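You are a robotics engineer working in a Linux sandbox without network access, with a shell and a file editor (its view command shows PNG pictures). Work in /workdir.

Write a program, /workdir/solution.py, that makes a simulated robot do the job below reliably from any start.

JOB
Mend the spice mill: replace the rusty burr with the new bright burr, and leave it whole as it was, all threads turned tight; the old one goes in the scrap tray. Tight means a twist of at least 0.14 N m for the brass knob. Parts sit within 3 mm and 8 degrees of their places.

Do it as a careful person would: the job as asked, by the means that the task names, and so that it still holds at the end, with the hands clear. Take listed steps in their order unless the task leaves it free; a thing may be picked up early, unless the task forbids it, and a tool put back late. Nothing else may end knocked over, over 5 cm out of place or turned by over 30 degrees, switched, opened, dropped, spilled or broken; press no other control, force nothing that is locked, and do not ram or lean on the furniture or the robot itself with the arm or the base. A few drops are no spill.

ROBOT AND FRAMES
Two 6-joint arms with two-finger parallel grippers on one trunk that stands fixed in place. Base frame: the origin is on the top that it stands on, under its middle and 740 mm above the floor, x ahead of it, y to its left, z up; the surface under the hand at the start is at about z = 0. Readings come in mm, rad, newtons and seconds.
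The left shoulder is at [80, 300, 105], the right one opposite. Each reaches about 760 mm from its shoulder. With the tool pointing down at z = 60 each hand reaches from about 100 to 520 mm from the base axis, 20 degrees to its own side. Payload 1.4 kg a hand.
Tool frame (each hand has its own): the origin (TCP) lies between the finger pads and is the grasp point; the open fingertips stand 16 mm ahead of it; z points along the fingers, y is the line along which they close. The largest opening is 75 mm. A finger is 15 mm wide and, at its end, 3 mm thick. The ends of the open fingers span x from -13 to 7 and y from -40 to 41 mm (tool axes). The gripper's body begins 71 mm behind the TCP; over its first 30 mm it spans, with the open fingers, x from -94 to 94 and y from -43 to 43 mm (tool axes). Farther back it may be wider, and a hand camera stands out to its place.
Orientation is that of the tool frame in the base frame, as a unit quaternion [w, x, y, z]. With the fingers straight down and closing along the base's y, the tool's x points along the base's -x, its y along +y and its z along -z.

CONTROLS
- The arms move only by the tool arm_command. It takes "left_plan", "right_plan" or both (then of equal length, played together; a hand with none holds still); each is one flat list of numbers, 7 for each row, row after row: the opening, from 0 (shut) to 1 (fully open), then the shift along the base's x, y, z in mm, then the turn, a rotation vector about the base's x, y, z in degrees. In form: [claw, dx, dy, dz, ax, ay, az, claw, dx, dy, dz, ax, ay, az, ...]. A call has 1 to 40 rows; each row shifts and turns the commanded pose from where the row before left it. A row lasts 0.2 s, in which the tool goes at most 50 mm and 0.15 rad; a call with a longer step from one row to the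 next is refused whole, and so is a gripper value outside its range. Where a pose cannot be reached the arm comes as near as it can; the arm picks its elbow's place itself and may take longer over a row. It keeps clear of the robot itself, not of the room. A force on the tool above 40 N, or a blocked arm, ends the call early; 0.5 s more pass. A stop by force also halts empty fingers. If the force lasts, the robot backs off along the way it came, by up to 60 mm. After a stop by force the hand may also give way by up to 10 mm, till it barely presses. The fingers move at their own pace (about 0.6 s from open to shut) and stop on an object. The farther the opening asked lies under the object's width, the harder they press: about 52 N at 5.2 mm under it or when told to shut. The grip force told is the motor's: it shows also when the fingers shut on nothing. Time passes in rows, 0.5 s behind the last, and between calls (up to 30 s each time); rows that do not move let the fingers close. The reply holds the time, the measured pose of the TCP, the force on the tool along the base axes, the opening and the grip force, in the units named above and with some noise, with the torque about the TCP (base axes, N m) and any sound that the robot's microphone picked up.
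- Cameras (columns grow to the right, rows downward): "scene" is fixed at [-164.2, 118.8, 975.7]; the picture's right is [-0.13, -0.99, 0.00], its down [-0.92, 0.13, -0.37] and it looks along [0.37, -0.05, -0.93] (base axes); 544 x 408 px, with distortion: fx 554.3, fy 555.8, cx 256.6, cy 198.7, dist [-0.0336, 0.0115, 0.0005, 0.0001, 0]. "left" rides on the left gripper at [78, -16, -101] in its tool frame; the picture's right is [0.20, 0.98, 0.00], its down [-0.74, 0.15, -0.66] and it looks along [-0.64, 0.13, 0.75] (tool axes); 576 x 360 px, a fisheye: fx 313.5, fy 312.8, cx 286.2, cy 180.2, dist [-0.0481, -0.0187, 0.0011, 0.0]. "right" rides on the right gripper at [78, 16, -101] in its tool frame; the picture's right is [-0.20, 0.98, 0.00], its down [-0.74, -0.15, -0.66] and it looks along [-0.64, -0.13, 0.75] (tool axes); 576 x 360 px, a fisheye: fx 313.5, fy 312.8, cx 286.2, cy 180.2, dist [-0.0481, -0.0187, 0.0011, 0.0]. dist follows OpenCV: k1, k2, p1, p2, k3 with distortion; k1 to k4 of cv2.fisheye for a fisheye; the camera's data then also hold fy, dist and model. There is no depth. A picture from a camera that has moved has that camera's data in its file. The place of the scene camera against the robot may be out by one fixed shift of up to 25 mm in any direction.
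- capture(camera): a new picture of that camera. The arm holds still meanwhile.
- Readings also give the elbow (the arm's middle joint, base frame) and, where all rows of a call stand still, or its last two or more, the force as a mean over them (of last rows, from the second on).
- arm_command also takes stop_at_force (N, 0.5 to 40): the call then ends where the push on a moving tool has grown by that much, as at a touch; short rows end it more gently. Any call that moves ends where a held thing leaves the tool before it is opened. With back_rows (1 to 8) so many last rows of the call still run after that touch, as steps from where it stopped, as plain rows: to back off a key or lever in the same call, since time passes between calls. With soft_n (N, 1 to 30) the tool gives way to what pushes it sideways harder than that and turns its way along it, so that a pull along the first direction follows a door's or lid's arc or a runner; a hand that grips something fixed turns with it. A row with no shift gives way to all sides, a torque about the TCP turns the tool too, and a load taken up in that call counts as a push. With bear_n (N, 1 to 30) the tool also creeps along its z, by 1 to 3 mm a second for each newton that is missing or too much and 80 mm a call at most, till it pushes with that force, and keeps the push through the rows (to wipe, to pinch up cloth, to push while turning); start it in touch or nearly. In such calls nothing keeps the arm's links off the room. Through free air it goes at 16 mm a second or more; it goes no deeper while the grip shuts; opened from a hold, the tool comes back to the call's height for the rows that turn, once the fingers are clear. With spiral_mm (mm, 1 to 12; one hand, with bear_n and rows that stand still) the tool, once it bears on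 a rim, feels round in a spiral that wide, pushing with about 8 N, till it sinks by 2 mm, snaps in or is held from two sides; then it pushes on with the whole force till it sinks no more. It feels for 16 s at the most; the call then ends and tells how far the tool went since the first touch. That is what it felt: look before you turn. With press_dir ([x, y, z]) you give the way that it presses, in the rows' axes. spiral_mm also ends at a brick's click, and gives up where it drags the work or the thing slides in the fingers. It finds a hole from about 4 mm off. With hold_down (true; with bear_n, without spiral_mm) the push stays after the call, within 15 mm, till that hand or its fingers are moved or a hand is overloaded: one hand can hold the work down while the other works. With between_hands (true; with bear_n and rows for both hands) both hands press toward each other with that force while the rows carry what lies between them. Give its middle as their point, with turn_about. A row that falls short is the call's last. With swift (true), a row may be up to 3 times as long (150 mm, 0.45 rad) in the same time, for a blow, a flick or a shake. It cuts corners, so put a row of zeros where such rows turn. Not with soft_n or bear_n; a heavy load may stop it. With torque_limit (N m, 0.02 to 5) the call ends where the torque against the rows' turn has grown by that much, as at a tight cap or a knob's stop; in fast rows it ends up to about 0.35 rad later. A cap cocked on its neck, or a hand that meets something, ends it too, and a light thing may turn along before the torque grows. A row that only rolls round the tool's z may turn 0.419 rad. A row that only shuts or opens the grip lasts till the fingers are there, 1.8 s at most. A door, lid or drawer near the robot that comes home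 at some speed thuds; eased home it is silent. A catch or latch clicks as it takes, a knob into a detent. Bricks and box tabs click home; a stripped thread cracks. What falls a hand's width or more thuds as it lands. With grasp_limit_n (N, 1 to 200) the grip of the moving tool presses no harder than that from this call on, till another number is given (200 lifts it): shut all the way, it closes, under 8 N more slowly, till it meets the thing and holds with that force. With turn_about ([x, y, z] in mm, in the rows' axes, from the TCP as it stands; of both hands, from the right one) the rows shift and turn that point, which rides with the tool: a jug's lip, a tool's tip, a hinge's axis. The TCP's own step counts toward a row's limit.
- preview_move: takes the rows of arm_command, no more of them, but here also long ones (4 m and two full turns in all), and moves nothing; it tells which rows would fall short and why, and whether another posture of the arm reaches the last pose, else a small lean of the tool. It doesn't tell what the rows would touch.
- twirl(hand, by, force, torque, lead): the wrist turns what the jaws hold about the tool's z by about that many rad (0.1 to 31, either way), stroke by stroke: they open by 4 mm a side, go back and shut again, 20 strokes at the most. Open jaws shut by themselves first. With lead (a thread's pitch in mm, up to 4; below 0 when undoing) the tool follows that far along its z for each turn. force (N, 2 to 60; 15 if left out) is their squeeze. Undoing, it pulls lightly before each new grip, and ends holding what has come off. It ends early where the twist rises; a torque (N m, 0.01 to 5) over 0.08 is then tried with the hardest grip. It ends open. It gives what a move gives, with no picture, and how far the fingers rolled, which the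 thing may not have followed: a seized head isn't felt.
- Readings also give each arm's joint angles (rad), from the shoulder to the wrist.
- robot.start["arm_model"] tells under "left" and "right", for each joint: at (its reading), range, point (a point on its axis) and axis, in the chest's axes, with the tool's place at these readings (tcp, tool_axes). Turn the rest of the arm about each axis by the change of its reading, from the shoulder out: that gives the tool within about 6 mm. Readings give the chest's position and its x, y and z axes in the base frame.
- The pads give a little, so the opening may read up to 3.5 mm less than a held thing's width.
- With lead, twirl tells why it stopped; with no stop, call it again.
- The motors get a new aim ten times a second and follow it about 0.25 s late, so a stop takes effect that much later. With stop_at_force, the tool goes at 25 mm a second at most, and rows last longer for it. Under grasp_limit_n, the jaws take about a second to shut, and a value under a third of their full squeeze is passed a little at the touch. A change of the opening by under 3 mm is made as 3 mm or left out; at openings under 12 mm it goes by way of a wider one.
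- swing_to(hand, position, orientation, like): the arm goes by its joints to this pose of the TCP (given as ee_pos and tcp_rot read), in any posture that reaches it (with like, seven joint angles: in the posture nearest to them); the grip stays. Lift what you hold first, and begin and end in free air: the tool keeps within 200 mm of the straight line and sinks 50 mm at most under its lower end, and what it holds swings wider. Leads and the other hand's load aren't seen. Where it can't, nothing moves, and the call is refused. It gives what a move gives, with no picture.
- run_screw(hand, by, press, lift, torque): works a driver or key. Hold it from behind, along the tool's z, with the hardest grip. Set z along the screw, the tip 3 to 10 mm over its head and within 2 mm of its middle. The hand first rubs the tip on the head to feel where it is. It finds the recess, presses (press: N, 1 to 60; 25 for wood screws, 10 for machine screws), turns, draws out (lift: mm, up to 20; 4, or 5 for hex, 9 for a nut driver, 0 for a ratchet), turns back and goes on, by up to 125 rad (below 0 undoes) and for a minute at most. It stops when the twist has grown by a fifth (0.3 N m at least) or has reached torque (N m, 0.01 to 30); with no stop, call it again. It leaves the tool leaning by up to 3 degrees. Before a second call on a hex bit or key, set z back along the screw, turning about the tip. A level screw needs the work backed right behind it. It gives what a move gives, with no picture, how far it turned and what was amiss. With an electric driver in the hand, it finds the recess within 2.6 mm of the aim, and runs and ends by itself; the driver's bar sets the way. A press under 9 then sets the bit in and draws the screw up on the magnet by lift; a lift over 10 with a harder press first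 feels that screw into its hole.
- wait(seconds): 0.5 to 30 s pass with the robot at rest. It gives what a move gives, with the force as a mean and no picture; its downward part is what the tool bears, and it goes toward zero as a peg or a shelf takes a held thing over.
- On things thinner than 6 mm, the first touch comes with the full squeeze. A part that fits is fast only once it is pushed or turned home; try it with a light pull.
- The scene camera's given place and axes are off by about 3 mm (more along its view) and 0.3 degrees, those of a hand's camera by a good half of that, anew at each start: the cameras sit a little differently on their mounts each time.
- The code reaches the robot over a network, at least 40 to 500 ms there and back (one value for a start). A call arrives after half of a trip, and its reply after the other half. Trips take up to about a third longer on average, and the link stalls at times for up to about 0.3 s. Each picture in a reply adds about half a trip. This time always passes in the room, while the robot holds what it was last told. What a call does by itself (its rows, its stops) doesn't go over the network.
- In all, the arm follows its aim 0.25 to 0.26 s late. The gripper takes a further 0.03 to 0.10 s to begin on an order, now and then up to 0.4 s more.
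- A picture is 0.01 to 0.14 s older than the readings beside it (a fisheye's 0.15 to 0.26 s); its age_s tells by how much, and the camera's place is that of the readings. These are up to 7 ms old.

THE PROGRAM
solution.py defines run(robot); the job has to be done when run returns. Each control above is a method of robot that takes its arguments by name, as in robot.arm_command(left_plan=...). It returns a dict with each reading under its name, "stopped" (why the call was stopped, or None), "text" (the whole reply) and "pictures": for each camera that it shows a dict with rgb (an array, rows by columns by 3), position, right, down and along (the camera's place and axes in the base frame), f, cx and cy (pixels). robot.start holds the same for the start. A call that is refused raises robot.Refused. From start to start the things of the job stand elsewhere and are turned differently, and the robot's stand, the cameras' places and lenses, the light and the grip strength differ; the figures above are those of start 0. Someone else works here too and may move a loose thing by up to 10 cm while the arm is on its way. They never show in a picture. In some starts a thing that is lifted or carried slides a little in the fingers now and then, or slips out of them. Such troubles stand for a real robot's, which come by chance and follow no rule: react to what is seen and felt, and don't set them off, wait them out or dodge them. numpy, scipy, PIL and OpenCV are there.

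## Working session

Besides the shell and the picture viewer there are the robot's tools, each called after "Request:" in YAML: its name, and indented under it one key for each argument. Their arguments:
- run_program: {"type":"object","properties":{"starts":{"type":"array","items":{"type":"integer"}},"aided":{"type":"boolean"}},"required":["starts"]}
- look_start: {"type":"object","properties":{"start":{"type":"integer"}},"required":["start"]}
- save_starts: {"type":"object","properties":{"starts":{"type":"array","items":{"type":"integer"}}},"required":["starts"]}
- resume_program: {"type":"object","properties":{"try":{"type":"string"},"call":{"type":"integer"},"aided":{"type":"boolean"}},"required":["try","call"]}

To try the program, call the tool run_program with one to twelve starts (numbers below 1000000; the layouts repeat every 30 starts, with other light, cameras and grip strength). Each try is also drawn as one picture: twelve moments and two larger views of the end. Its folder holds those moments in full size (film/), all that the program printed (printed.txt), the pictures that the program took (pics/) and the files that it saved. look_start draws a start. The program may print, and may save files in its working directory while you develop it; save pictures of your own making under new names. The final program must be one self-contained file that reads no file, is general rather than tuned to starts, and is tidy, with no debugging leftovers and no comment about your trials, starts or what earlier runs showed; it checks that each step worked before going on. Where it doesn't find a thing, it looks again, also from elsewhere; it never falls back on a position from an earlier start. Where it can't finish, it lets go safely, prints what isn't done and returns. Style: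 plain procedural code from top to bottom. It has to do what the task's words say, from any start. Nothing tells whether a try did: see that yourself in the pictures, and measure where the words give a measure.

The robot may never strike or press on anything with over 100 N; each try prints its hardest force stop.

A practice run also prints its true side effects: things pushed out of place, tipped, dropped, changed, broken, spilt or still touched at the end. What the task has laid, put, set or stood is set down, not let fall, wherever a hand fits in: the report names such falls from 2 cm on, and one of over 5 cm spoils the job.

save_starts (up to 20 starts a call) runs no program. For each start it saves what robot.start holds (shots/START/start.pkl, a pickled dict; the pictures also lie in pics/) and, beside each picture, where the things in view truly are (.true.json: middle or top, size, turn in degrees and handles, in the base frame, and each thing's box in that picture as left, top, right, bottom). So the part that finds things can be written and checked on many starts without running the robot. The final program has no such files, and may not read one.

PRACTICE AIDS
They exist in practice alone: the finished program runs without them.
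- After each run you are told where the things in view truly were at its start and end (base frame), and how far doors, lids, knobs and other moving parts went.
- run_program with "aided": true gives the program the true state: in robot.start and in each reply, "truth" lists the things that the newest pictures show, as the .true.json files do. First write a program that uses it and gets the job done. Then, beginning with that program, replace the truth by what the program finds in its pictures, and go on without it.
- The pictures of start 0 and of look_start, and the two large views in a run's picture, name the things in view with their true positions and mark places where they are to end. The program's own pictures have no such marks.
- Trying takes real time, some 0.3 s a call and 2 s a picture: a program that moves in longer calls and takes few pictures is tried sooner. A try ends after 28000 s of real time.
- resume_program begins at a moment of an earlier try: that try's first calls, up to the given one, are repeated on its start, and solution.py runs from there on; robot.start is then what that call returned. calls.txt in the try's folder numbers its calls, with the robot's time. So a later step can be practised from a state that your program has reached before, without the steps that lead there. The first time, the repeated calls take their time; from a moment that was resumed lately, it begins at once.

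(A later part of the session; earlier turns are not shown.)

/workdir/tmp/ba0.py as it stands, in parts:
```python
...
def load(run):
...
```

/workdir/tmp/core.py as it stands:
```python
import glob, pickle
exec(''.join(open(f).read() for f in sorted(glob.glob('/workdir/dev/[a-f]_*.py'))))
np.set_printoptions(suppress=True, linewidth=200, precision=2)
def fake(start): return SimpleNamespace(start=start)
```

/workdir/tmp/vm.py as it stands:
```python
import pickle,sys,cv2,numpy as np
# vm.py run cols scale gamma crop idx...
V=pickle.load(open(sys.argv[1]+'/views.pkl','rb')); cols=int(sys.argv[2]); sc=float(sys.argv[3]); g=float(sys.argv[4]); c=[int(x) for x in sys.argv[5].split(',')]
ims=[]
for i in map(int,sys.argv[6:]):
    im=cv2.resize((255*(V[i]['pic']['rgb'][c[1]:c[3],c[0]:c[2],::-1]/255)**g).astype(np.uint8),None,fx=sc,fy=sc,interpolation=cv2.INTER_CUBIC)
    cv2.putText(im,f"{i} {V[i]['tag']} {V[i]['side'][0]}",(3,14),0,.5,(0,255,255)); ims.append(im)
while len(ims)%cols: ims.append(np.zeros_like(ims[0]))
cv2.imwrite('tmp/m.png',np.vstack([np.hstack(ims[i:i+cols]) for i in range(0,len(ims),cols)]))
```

View /workdir/tmp/m1.png

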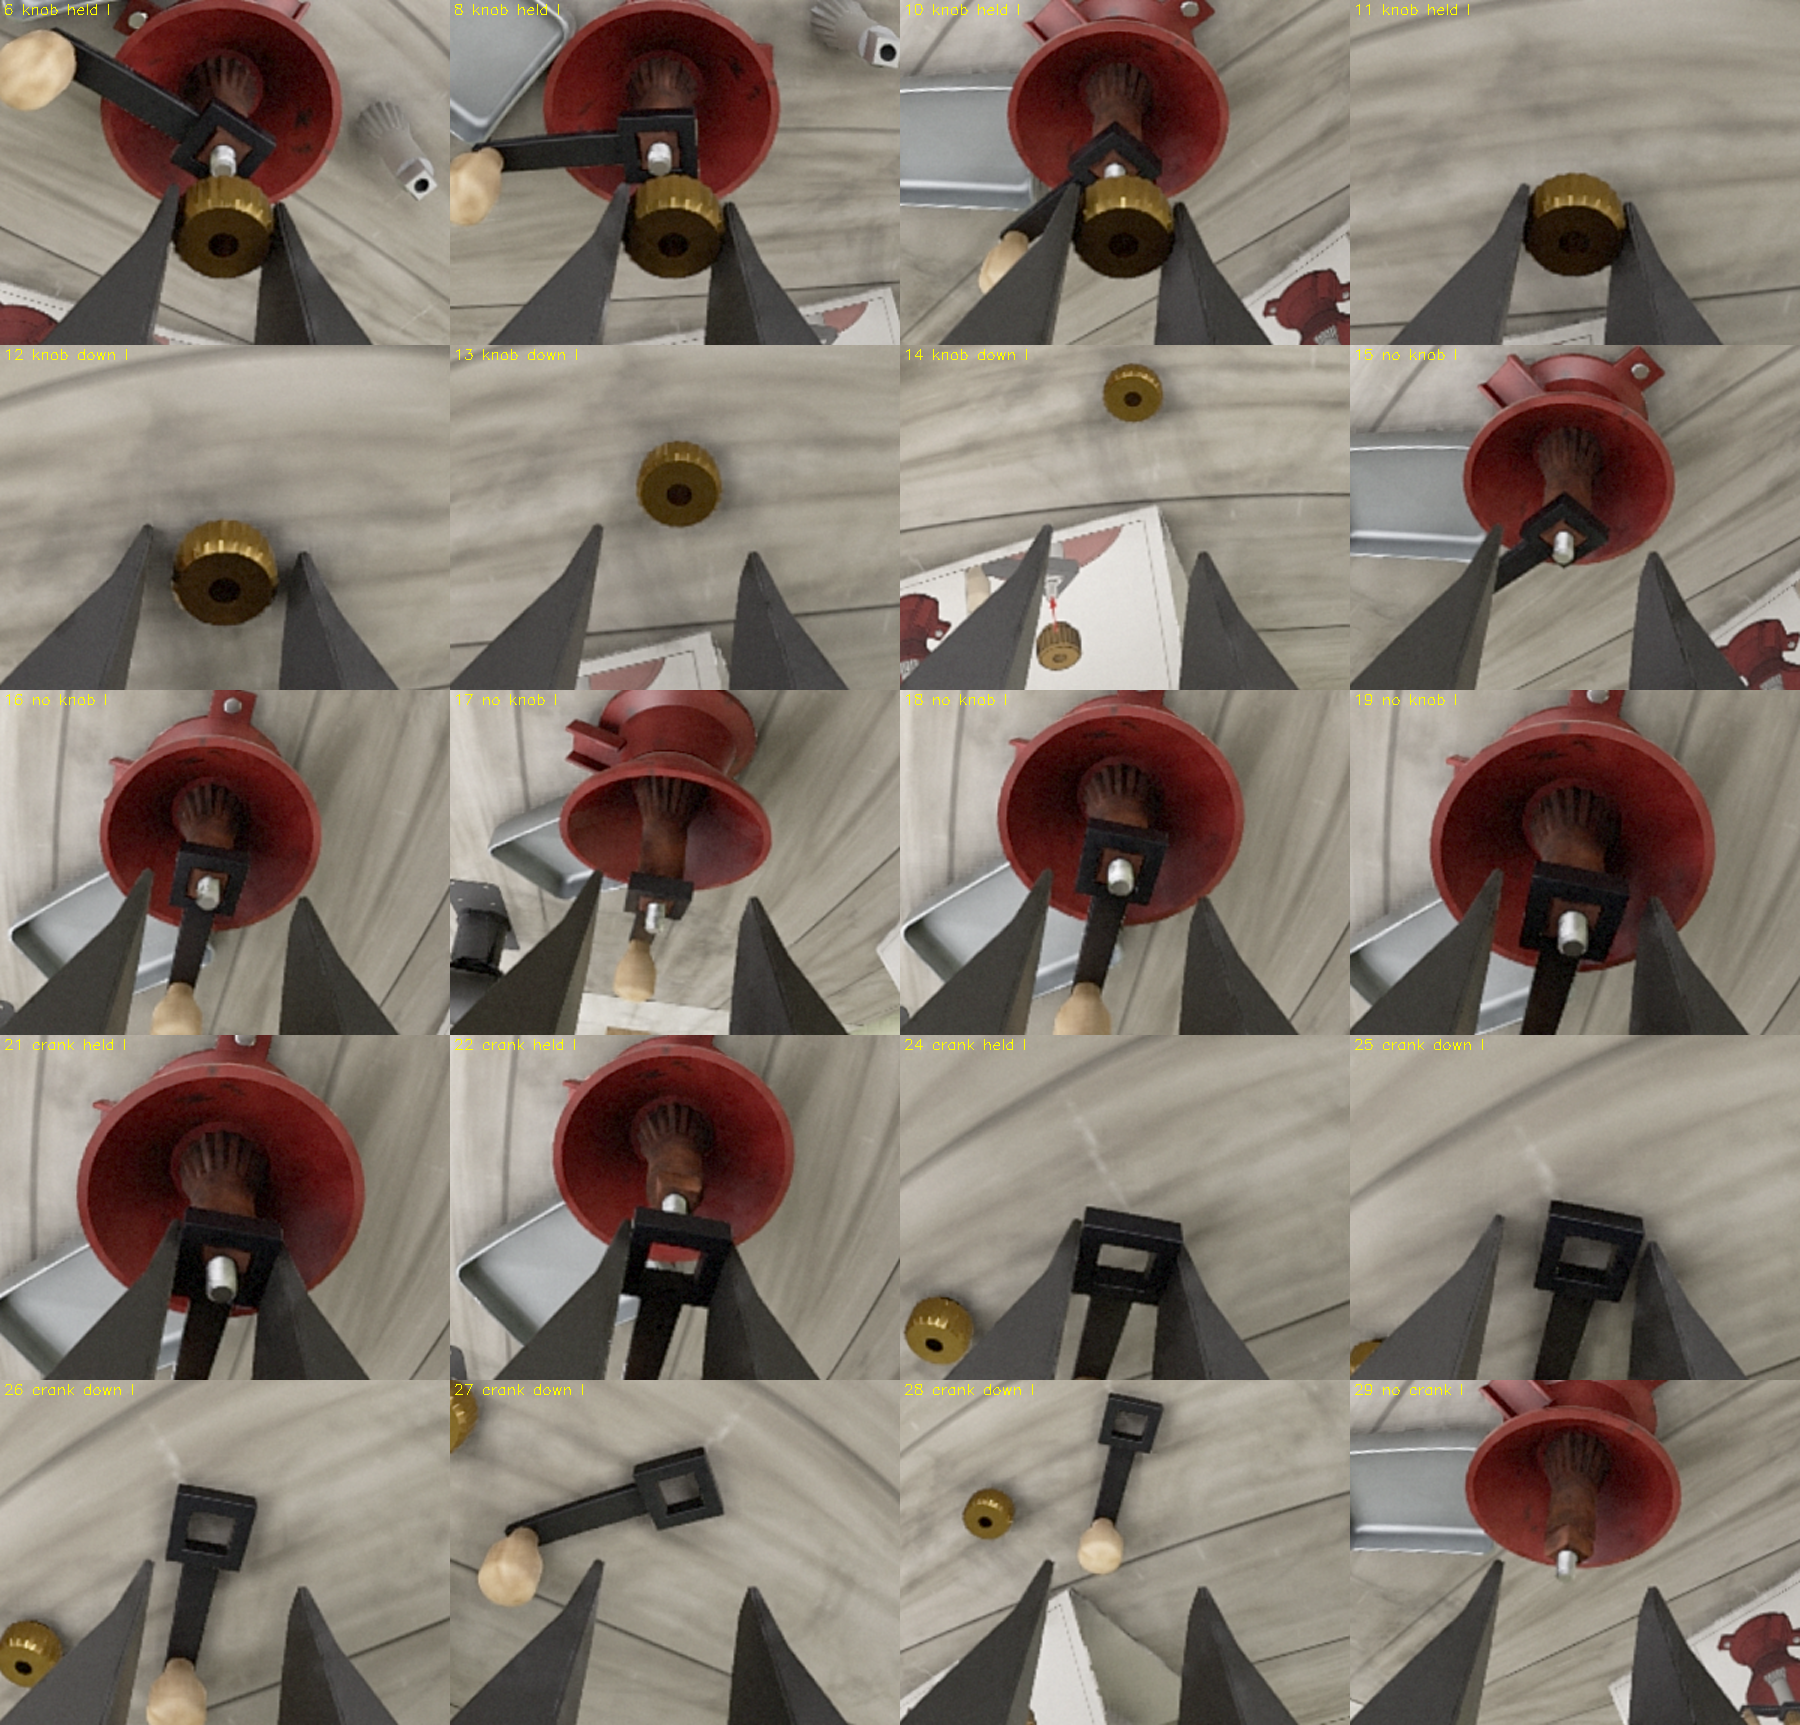

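View /workdir/tmp/m2.png

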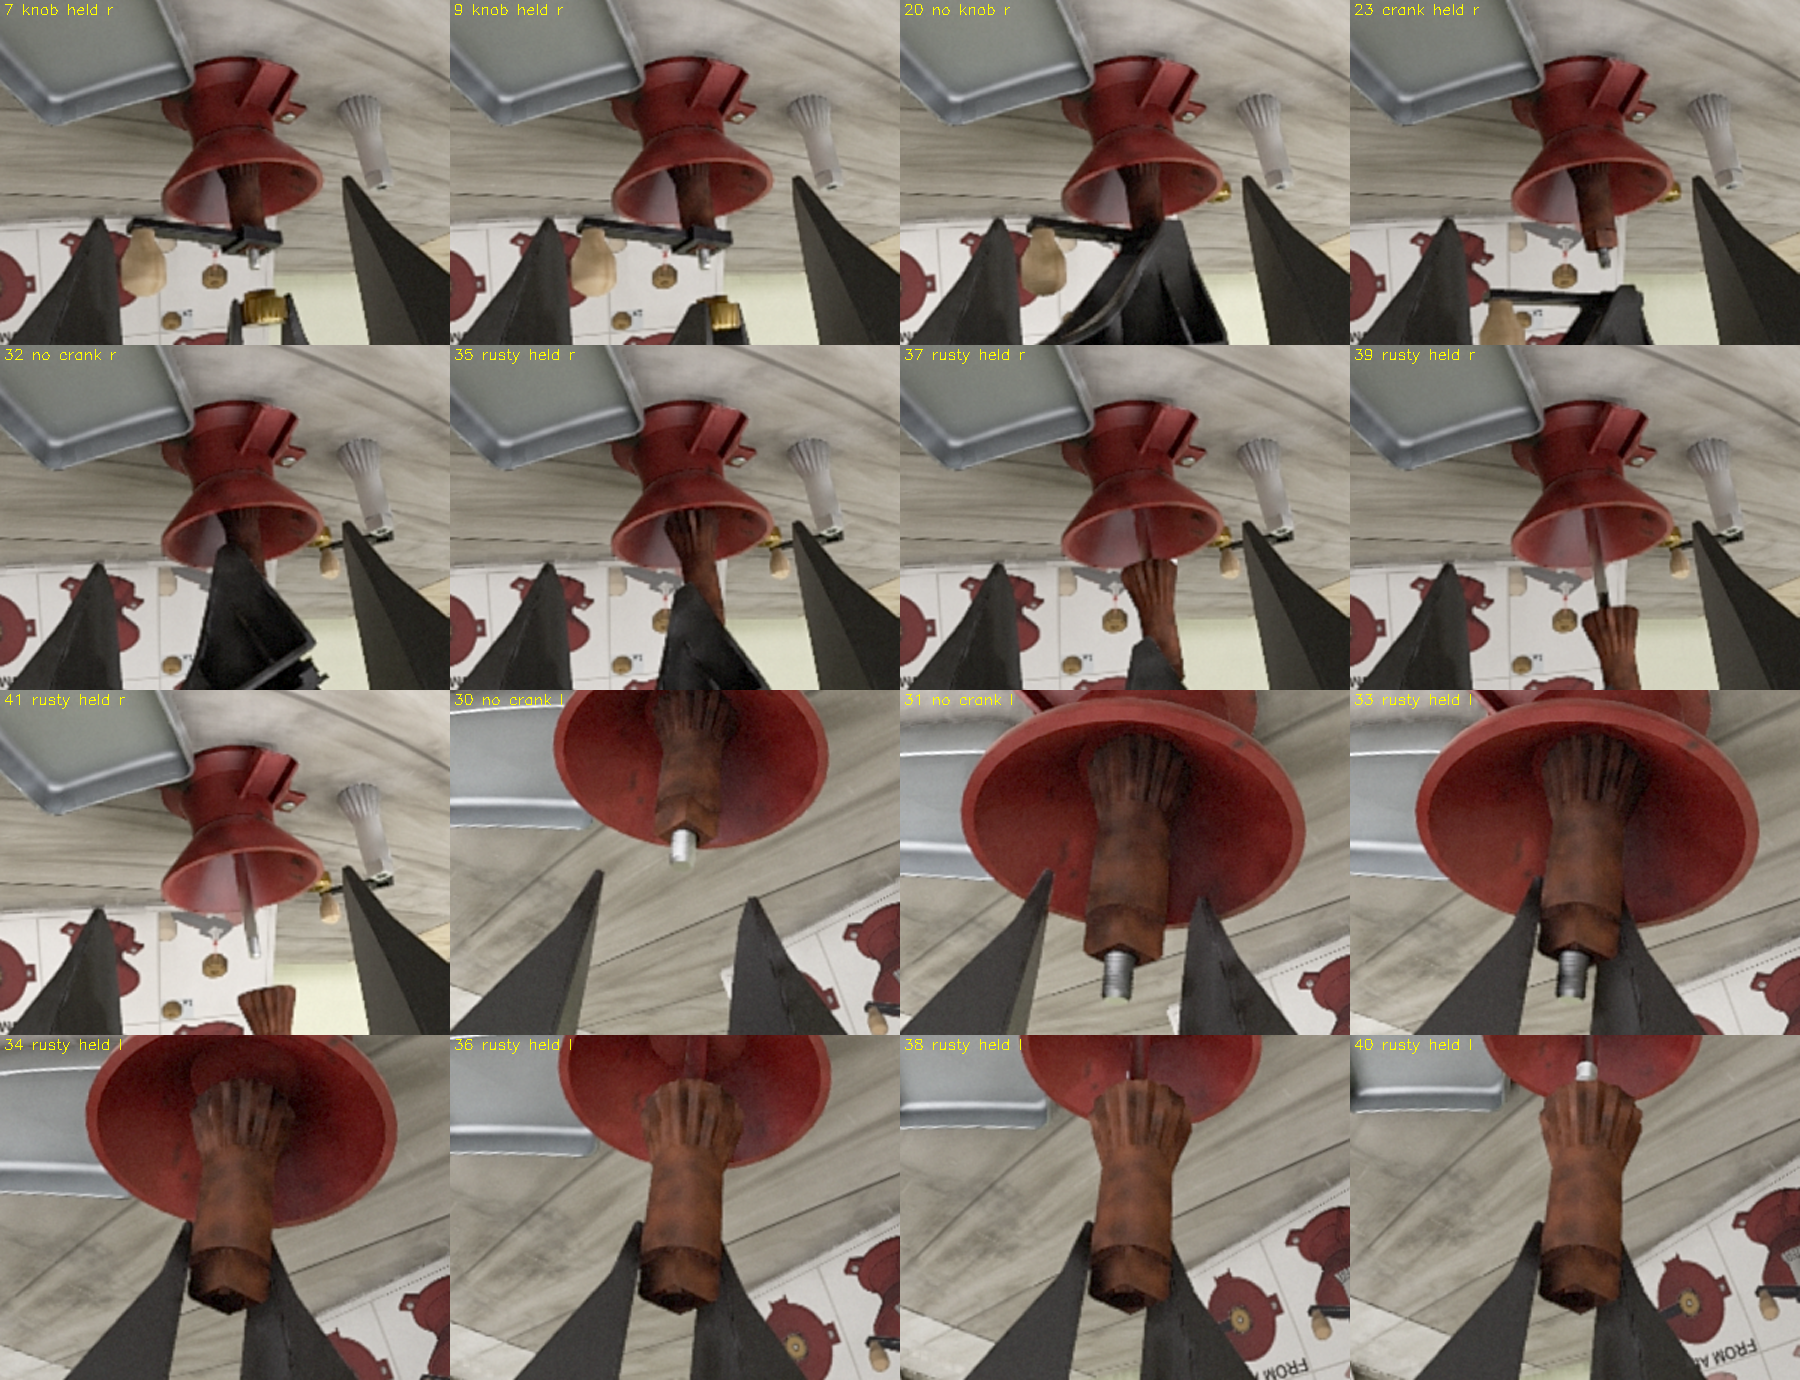

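```bash
cd /workdir && cat tmp/fing.py | head -60; python3 - <<'E'
import pickle
s,L=pickle.load(open('runs/011_start4/log.pkl','rb'))
for n,kw,r in L[-5:]:
    print(n,{k:(len(v) if isinstance(v,list) else v) for k,v in kw.items()})
    print('\n'.join(l for l in r['text'].split('\n') if not l.startswith(('right','chest')))[:900])
    print([ (t['name'],t['centre'],t['tilt']) for t in r.get('truth') or [] if 'bright' in t['name']])
import numpy as np
print(np.round(np.array(L[-1][1]['left_plan']).reshape(-1,7),2))
E
```

```text
exec(open('tmp/core.py').read())
import os
V0=np.array([[3,0,16],[3,2,16],[-4,0,16],[5,6,-3],[-12,.3,-3],[7,21,-45],[7,22,-55],[-35,2,-55],[7,2,-55]],float)
def fingers(V,gap):
    a=np.array([V[0],V[1],V[2],V[2]+[0,2,0],V[3],V[3]*[1,0,1]+[0,.4,0],V[4],V[4]+[0,4,0]])
    b=np.array([a[4],a[5],a[6],a[7],V[5],V[6],V[7],V[8],V[7]+[0,12,0]])
    return [(p+[0,gap/2,0])*[1,s,1] for s in (1,-1) for p in (a,b)]
views=[]
def add(pic,h,gap,key):
    v=SimpleNamespace(lens=pic,rgb=pic['rgb'].astype(np.float32),camera=CAMERA_MOUNT[h],gap=gap,key=key)
    v.dark=np.clip((85-v.rgb.max(2))/25,0,1); views.append(v)
st,L=pickle.load(open('runs/007_start4/log.pkl','rb')); last=None
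for name,kw,r in L[:45]:
    if name=='capture': h=kw['camera']; add(r['pictures'][h],h,last[h+'_finger_gap'],(4,h))
    else: last=r
for s in os.listdir('shots'):
    st=pickle.load(open(f'shots/{s}/start.pkl','rb'))
    for h in ('left','right'): add(st['pictures'][h],h,st[h+'_finger_gap'],(int(s),h))
keys=sorted({v.key for v in views}); off={k:np.zeros(3) for k in keys}; V=V0.copy()
body=[block((-90,22),(-70,70),(-90,-52))]
for it,reach in enumerate([14,12,10,8,6,5,4,3,3,2,2,2,2,2]):
    n=27+3*len(keys); H=np.eye(n)*.05; H[27:,27:]=np.eye(n-27)*.4; g=np.zeros(n); g[27:]=.4*np.concatenate([off[k] for k in keys]); g[:27]=.05*(V-V0).ravel(); R=[]
    for v in views:
        P=fingers(V,v.gap); T=shift(*off[v.key]); o=outline(v,[solid(p) for p in P],T,body,3)
        k=o.outer; uv,nn,pts,own=o.uv[k],o.normals[k],o.points[k],o.owner[k]
        s,d=cue_edges(v.dark,uv,nn,reach)
        if reach<5: s=s+colour_edges(v.rgb,uv+nn*s[:,None],nn)[0]
        _,G=edge_gradient(v,T,pts,nn); J=np.zeros((len(s),n)); i=27+3*keys.index(v.key); J[:,i:i+3]=G[:,:3]
        W=[]
        for m,p in enumerate(P):
            sel=np.nonzero(own==m)[0]; A=p[:,None]; B=p[None]; D=B-A; 
            t=np.clip(((pts[sel,None,None]-A)*D).sum(-1)/((D*D).sum(-1)+1e-9),0,1); dist=np.linalg.norm(A+D*t[...,None]-pts[sel,None,None],axis=-1).reshape(len(sel),len(p)**2).argmin(1)
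            a,b=dist//len(p),dist%len(p); W.append((sel,a,b,t[np.arange(len(sel)),a,b]))
        for j in range(27):
            P2=fingers(V+np.eye(27)[j].reshape(9,3),v.gap)
            for m,(sel,a,b,t) in enumerate(W):
                dd=P2[m]-P[m]; J[sel,j]=((dd[a]*(1-t[:,None])+dd[b]*t[:,None])*G[sel,:3]).sum(1)
        w=(d>.5)/(1+(s/(reach*.3))**2)*(1 if v.key[0]==4 else .3); H+=J.T@(J*w[:,None]); g-=J.T@(w*s); R.append(np.median(abs(s)))
    x=-np.linalg.solve(H,g); V+=x[:27].reshape(9,3)
    for i,k in enumerate(keys): off[k]+=x[27+3*i:30+3*i]
print(V,np.median(R),np.max(R))
for h in ('left','right'):
    O=np.array([off[k] for k in keys if k[1]==h]); print(h,O.mean(0),O.std(0),off[(4,h)])
ims=[]
for v in (views[7],views[9]):
    o=outline(v,[solid(p) for p in fingers(V,v.gap)],shift(*off[v.key]),body,3); im=cv2.resize((255*(v.rgb[100:320,70:490,::-1]/255)**.6).astype(np.uint8),None,fx=2,fy=2)
    for p in o.uv[o.outer]: cv2.circle(im,tuple(((p-[70,100]+.5)*2).astype(int)),1,(0,255,0),-1)
    ims.append(im)
cv2.imwrite('tmp/m.png',np.hstack(ims))
ss=sorted({k[0] for k in keys}); A=np.array([np.r_[CAMERA_MOUNT['left'][:3,:3].T@off[(s,'left')],CAMERA_MOUNT['right'][:3,:3].T@off[(s,'right')]] for s in ss])
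print(np.corrcoef(A.T)); print(A.std(0)); print(A[:,2]); print(A[:,5])
arm_command {'left_plan': 35}
time_s: 474.7
left_ee_pos: [214.9, 128.7, 67.1]
left_tcp_rot: [0.21, 0.412, 0.883, -0.081]
left_ft_force: [-1.6, 0.3, -2.6]
left_wrist_torque: [0.01, -0.07, -0.02]
left_finger_gap: 55.2
left_grip_force: 0.1
left_joint angles: [0.855, -0.4, 0.0, 2.395, 0.693, 1.593, -0.023]
left_elbow: [6.0, 362.9, 348.0]
left joints allow a turn about the tool's z of: [2.269, -2.269]
[('bright burr', [207.0, 135.0, 36.0], 0)]
capture {'camera': 'left'}
taken
[('bright burr', [207.0, 135.0, 36.0], 0)]
arm_command {'left_plan': 21}
time_s: 477.6
left_ee_pos: [214.7, 128.4, 67.2]
left_tcp_rot: [0.209, 0.407, 0.885, -0.084]
left_ft_force: [-1.7, 0.1, 0.7]
left_mean force: [-1.31, 0.66, -0.29]
left_wrist_torque: [0.01, -0.08, -0.01]
left_finger_gap: 20.2
left_grip_force: 28.3
left_joint angles: [0.852, -0.4, 0.0, 2.395, 0.695, 1.588, -0.014]
left_elbow: [5.0, 362.0, 347.9]
left joints allow a turn about the tool's z of: [2.269, -2.269]
[('bright burr', [207.0, 138.0, 36.0], 1)]
capture {'camera': 'left'}
taken
[('bright burr', [207.0, 138.0, 36.0], 1)]
arm_command {'left_plan': 49}
time_s: 480.4
left_ee_pos: [211.4, 130.0, 198.8]
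left_tcp_rot: [0.214, 0.418, 0.879, -0.082]
left_ft_force: [-0.3, -0.1, 0.7]
left_wrist_torque: [-0.03, -0.01, -0.02]
left_finger_gap: 0.0
left_grip_force: 18.7
left_joint angles: [0.867, -0.382, 0.0, 1.855, 1.206, 1.597, -0.024]
left_elbow: [9.0, 360.0, 350.1]
left joints allow a turn about the tool's z of: [2.094, -2.269]
stopped in row 6 (left hand): the held thing left the tool; the commanded pose is now the measured one
[('bright burr', [281.0, 134.0, 13.0], 96)]
[[ 0.   -0.62  0.04 29.74 -0.41 -1.26 -0.96]
 [ 0.   -0.6   1.45 23.72  0.46 -0.51 -0.71]
 [ 0.    0.32  1.28 19.72  1.22  0.29 -0.54]
 [ 0.   -0.48  0.67 23.    0.27 -0.04 -0.42]
 [ 0.   -0.73  0.57 23.57  0.04 -0.04 -0.11]
 [ 0.   -0.72  0.56 23.53  0.04 -0.04 -0.11]
 [ 0.    0.    0.    0.    0.    0.    0.  ]]
```

```bash
cd /workdir && cat runs/011_start4/dbg.txt | tail -45; ls runs/011_start4; cat runs/011_start4/printed.txt | tail -30
```

```text
#127 stroke t=292.0 p=[231.9  27.6 143. ] a=[23.1  0.3  1.6] F=[-2.8  1.  -4.1] T=[-0.07 -0.06 -0.05] gap=29.1 g=28.8 stop=None
knob:[236.0, 30.0, 135.0] y-27.0 t1
#134 stroke t=309.9 p=[232.5  28.1 140.8] a=[22.   0.2  1.8] F=[-1.2 -1.1 -3.3] T=[-0.09  0.04 -0.04] gap=29.1 g=30.3 stop=None
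knob:[235.0, 30.0, 132.0] y76.0 t0
#141 stroke t=327.8 p=[231.6  28.8 146.8] a=[22.8  0.8  1.5] F=[-2.8  1.9 -4. ] T=[-0.07  0.01 -0.06] gap=29.4 g=27.6 stop=None
knob:[236.0, 32.0, 138.0] y-123.0 t2
saved s1 at call 148
#154 down 24 t=341.4 p=[337.2 200.3  24.6] a=[-20.1   0.2   0.1] F=[ 0.8 -0.2  2.4] T=[-0.01  0.07  0.04] gap=29.1 g=27.2 stop=None
#155 down 20 t=342.6 p=[337.7 200.5  17.3] a=[-19.6  -0.5  -0.1] F=[-4.5  0.9 -1. ] T=[ 0.05  0.04 -0.08] gap=29.1 g=26.6 stop=None
#156 down 16 t=343.7 p=[338.1 200.5  16.1] a=[-19.6  -0.7   0.1] F=[-2.8 -0.7  3.3] T=[-0.01  0.01 -0.05] gap=29.1 g=27.3 stop=None
#157 down 12 t=344.9 p=[338.  200.2  15.6] a=[-19.7  -0.7  -0.1] F=[-2.1  0.5  7. ] T=[-0.05 -0.09  0.05] gap=29.1 g=26.8 stop=None
knob:[342.0, 203.0, 10.0] y-162.0 t0
#179 crank grip t=369.5 p=[233.1  26.7 118.8] a=[-89.9  -0.6   0.2] F=[ 2.2 -4.7  2.6] T=[ 0.02  0.07 -0.02] gap=27.7 g=28.1 stop=None
#181  t=372.2 p=[232.8  28.4 156.6] a=[-90.3   0.1  -0.3] F=[-2.7  4.3 -4.8] T=[ 0.03 -0.08  0.03] gap=27.7 g=28.5 stop=None
crank:[234.0, -5.0, 161.0] y-90.0 t4 rusty burr:[236.0, 30.0, 78.0] y-90.0 t0
saved s2 at call 183
#188 down 22 t=381.1 p=[327.2 299.5  20.2] a=[-40.2  -0.4  -0.5] F=[-1.3 -0.8  3.3] T=[-0.06 -0.11  0.08] gap=27.7 g=28.5 stop=None
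#189 down 18 t=382.3 p=[326.9 300.1  18.9] a=[-39.8  -0.5  -0.3] F=[-0.2 -1.   4.2] T=[-0.11 -0.08 -0.12] gap=27.7 g=28.3 stop=None
#190 down 14 t=383.5 p=[328.8 300.2  13.7] a=[-40.2  -0.    0.1] F=[ 0.5 -2.3  6.6] T=[0.02 0.04 0.08] gap=27.7 g=28.5 stop=None
#191 down 10 t=384.8 p=[328.8 299.8  13.4] a=[-39.9   0.1  -0.1] F=[-0.9 -1.7  9.9] T=[ 0.1   0.05 -0.08] gap=27.7 g=28.4 stop=None
crank:[358.0, 279.0, 21.0] y-40.0 t0
#216 burr grip t=418.9 p=[235.7  22.4 104.1] a=[-56.7  25.1  -0.7] F=[-0.5  0.5  0.5] T=[-0.05 -0.08  0.06] gap=20.4 g=28.1 stop=None
#218  t=420.8 p=[235.2  22.2 126.5] a=[-57.2  24.8  -0.2] F=[-0.3  0.4 -6.2] T=[-0.17  0.03  0.01] gap=20.4 g=27.5 stop=None
#221  t=423.1 p=[235.9  23.  159. ] a=[-56.8  25.   -0.1] F=[-1.2  3.2 -6.8] T=[-0.11 -0.01 -0.05] gap=20.2 g=27.1 stop=None
#224  t=425.2 p=[236.1  25.6 188.1] a=[-57.1  24.8   0.5] F=[-1.7  3.6 -6.2] T=[-0.12  0.02  0.04] gap=20.2 g=26.7 stop=None
#227  t=427.1 p=[235.6  25.9 208.8] a=[-57.1  24.4   0.3] F=[-1.3  4.2 -6.5] T=[-0.03 -0.06  0.04] gap=20.2 g=27.0 stop=None
rusty burr:[235.0, 34.0, 183.0] y-85.0 t1
saved s3 at call 229
#235 down 72 t=437.4 p=[181.7 -92.   68.5] a=[-72.9  24.6   0.1] F=[ 1.8 -4.7 -0.7] T=[ 0.08 -0.03  0.09] gap=20.2 g=26.5 stop=None
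#236 down 68 t=438.5 p=[182.7 -92.5  68.1] a=[-72.7  25.3   0.1] F=[ 1.6 -5.9  1.7] T=[0.13 0.04 0.02] gap=20.2 g=26.5 stop=None
#237 down 64 t=439.7 p=[181.9 -92.9  67.7] a=[-72.8  25.3   0. ] F=[-0.2 -1.3  4.7] T=[0.12 0.06 0.02] gap=20.2 g=27.0 stop=None
#238 down 60 t=441.1 p=[182.5 -95.   67.7] a=[-72.8  25.8  -0.1] F=[ 0.1 -0.6  8.7] T=[ 0.22 -0.03 -0.02] gap=20.2 g=26.2 stop=None
rusty burr:[185.0, -82.0, 40.0] y-99.0 t0
#266 grip t=477.6 p=[209.1 130.   63.6] a=[-48.2  25.   -0.4] F=[-1.7  0.1  0.7] T=[ 0.01 -0.08 -0.01] gap=20.2 g=28.3 stop=None
Traceback (most recent call last):
  File "solution.py", line 584, in run
    try: main(tap)
         ~~~~^^^^^
  File "solution.py", line 677, in main
    set_opening(arm,0); show(arm,'grip'); keep(arm,'bright held',job); move(arm,tool_pose(P+[0,0,205],y,25)); keep(arm,'bright held',job); dbg(tr(robot,'bright burr'))
                                                                       ~~~~^^^^^^^^^^^^^^^^^^^^^^^^^^^^^^^^^
  File "solution.py", line 230, in move
    raise Trouble(f"the {arm.side} arm was stopped on its way")
<run_path>.Trouble: the left arm was stopped on its way

calls.txt
dbg.txt
film
film.png
log.pkl
pics
printed.txt
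s1.pkl
s2.pkl
s3.pkl
solution.py
views.pkl
Traceback (most recent call last):
  File "solution.py", line 584, in run
    try: main(tap)
         ~~~~^^^^^
  File "solution.py", line 677, in main
    set_opening(arm,0); show(arm,'grip'); keep(arm,'bright held',job); move(arm,tool_pose(P+[0,0,205],y,25)); keep(arm,'bright held',job); dbg(tr(robot,'bright burr'))
                                                                       ~~~~^^^^^^^^^^^^^^^^^^^^^^^^^^^^^^^^^
  File "solution.py", line 230, in move
    raise Trouble(f"the {arm.side} arm was stopped on its way")
<run_path>.Trouble: the left arm was stopped on its way
```

```bash
cd /workdir && python3 - <<'E'
import pickle
V=pickle.load(open('runs/011_start4/views.pkl','rb'))
for i in (0,12,26,48):
    for k,t in V[i]['truth'].items(): print(i,{a:b for a,b in t.items() if a not in('box',)})
E
python3 tmp/vm.py runs/011_start4 3 5 0.7 230,0,350,120 48 49 13 && cp tmp/m.png tmp/m1.png;  python3 tmp/vm.py runs/011_start4 4 3 0.6 215,10,365,200 50 51 40 31 && python3 -c "
import cv2,numpy as np
a=cv2.imread('tmp/m1.png');b=cv2.imread('tmp/m.png');cv2.imwrite('tmp/m.png',np.vstack([a,b]))"
```

```text
0 {'name': 'bright burr', 'centre': [207.0, 135.0, 36.0], 'size': [36.0, 36.0, 72.0], 'yaw': -97.0, 'tilt': 0, 'foot_top_z': [0.0, 72.0]}
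0 {'name': 'mill crank', 'centre': [235.0, -5.0, 123.0], 'size': [96.0, 28.0, 41.0], 'yaw': -90.0, 'tilt': 4, 'foot_top_z': [99.0, 147.0]}
0 {'name': 'brass knob', 'centre': [235.0, 30.0, 124.0], 'size': [30.0, 30.0, 20.0], 'yaw': -90.0, 'tilt': 0, 'foot_top_z': [114.0, 134.0]}
0 {'name': 'rusty burr', 'centre': [235.0, 30.0, 78.0], 'size': [36.0, 36.0, 72.0], 'yaw': -90.0, 'tilt': 0, 'foot_top_z': [42.0, 114.0]}
0 {'name': 'mill leaflet', 'centre': [562.0, 23.0, 133.0], 'size': [420.0, 193.0, 265.0], 'yaw': -78.0, 'tilt': 0, 'foot_top_z': [0.0, 265.0]}
0 {'name': 'scrap tray', 'centre': [185.0, -91.0, 13.0], 'size': [130.0, 100.0, 25.0], 'yaw': -140.0, 'tilt': 0, 'foot_top_z': [0.0, 25.0]}
12 {'name': 'bright burr', 'centre': [207.0, 135.0, 36.0], 'size': [36.0, 36.0, 72.0], 'yaw': -97.0, 'tilt': 0, 'foot_top_z': [0.0, 72.0]}
12 {'name': 'mill crank', 'centre': [234.0, -5.0, 123.0], 'size': [96.0, 28.0, 41.0], 'yaw': -90.0, 'tilt': 5, 'foot_top_z': [98.0, 147.0]}
12 {'name': 'brass knob', 'centre': [342.0, 203.0, 10.0], 'size': [30.0, 30.0, 20.0], 'yaw': -162.0, 'tilt': 0, 'foot_top_z': [0.0, 20.0]}
12 {'name': 'rusty burr', 'centre': [235.0, 30.0, 78.0], 'size': [36.0, 36.0, 72.0], 'yaw': -90.0, 'tilt': 0, 'foot_top_z': [42.0, 114.0]}
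12 {'name': 'mill leaflet', 'centre': [562.0, 23.0, 133.0], 'size': [420.0, 193.0, 265.0], 'yaw': -78.0, 'tilt': 0, 'foot_top_z': [0.0, 265.0]}
12 {'name': 'scrap tray', 'centre': [185.0, -91.0, 13.0], 'size': [130.0, 100.0, 25.0], 'yaw': -140.0, 'tilt': 0, 'foot_top_z': [0.0, 25.0]}
26 {'name': 'bright burr', 'centre': [207.0, 135.0, 36.0], 'size': [36.0, 36.0, 72.0], 'yaw': -97.0, 'tilt': 0, 'foot_top_z': [0.0, 72.0]}
26 {'name': 'mill crank', 'centre': [358.0, 279.0, 21.0], 'size': [96.0, 28.0, 41.0], 'yaw': -40.0, 'tilt': 0, 'foot_top_z': [0.0, 41.0]}
26 {'name': 'brass knob', 'centre': [342.0, 203.0, 10.0], 'size': [30.0, 30.0, 20.0], 'yaw': -162.0, 'tilt': 0, 'foot_top_z': [0.0, 20.0]}
26 {'name': 'rusty burr', 'centre': [236.0, 30.0, 78.0], 'size': [36.0, 36.0, 72.0], 'yaw': -90.0, 'tilt': 0, 'foot_top_z': [42.0, 114.0]}
26 {'name': 'mill leaflet', 'centre': [562.0, 23.0, 133.0], 'size': [420.0, 193.0, 265.0], 'yaw': -78.0, 'tilt': 0, 'foot_top_z': [0.0, 265.0]}
26 {'name': 'scrap tray', 'centre': [185.0, -91.0, 13.0], 'size': [130.0, 100.0, 25.0], 'yaw': -140.0, 'tilt': 0, 'foot_top_z': [0.0, 25.0]}
48 {'name': 'bright burr', 'centre': [207.0, 135.0, 36.0], 'size': [36.0, 36.0, 72.0], 'yaw': -97.0, 'tilt': 0, 'foot_top_z': [0.0, 72.0]}
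48 {'name': 'mill crank', 'centre': [358.0, 279.0, 21.0], 'size': [96.0, 28.0, 41.0], 'yaw': -40.0, 'tilt': 0, 'foot_top_z': [0.0, 41.0]}
48 {'name': 'brass knob', 'centre': [342.0, 203.0, 10.0], 'size': [30.0, 30.0, 20.0], 'yaw': -162.0, 'tilt': 0, 'foot_top_z': [0.0, 20.0]}
48 {'name': 'rusty burr', 'centre': [185.0, -82.0, 40.0], 'size': [36.0, 36.0, 72.0], 'yaw': -99.0, 'tilt': 0, 'foot_top_z': [4.0, 76.0]}
48 {'name': 'mill leaflet', 'centre': [562.0, 23.0, 133.0], 'size': [420.0, 193.0, 265.0], 'yaw': -78.0, 'tilt': 0, 'foot_top_z': [0.0, 265.0]}
48 {'name': 'scrap tray', 'centre': [185.0, -91.0, 13.0], 'size': [130.0, 100.0, 25.0], 'yaw': -140.0, 'tilt': 0, 'foot_top_z': [0.0, 25.0]}
```

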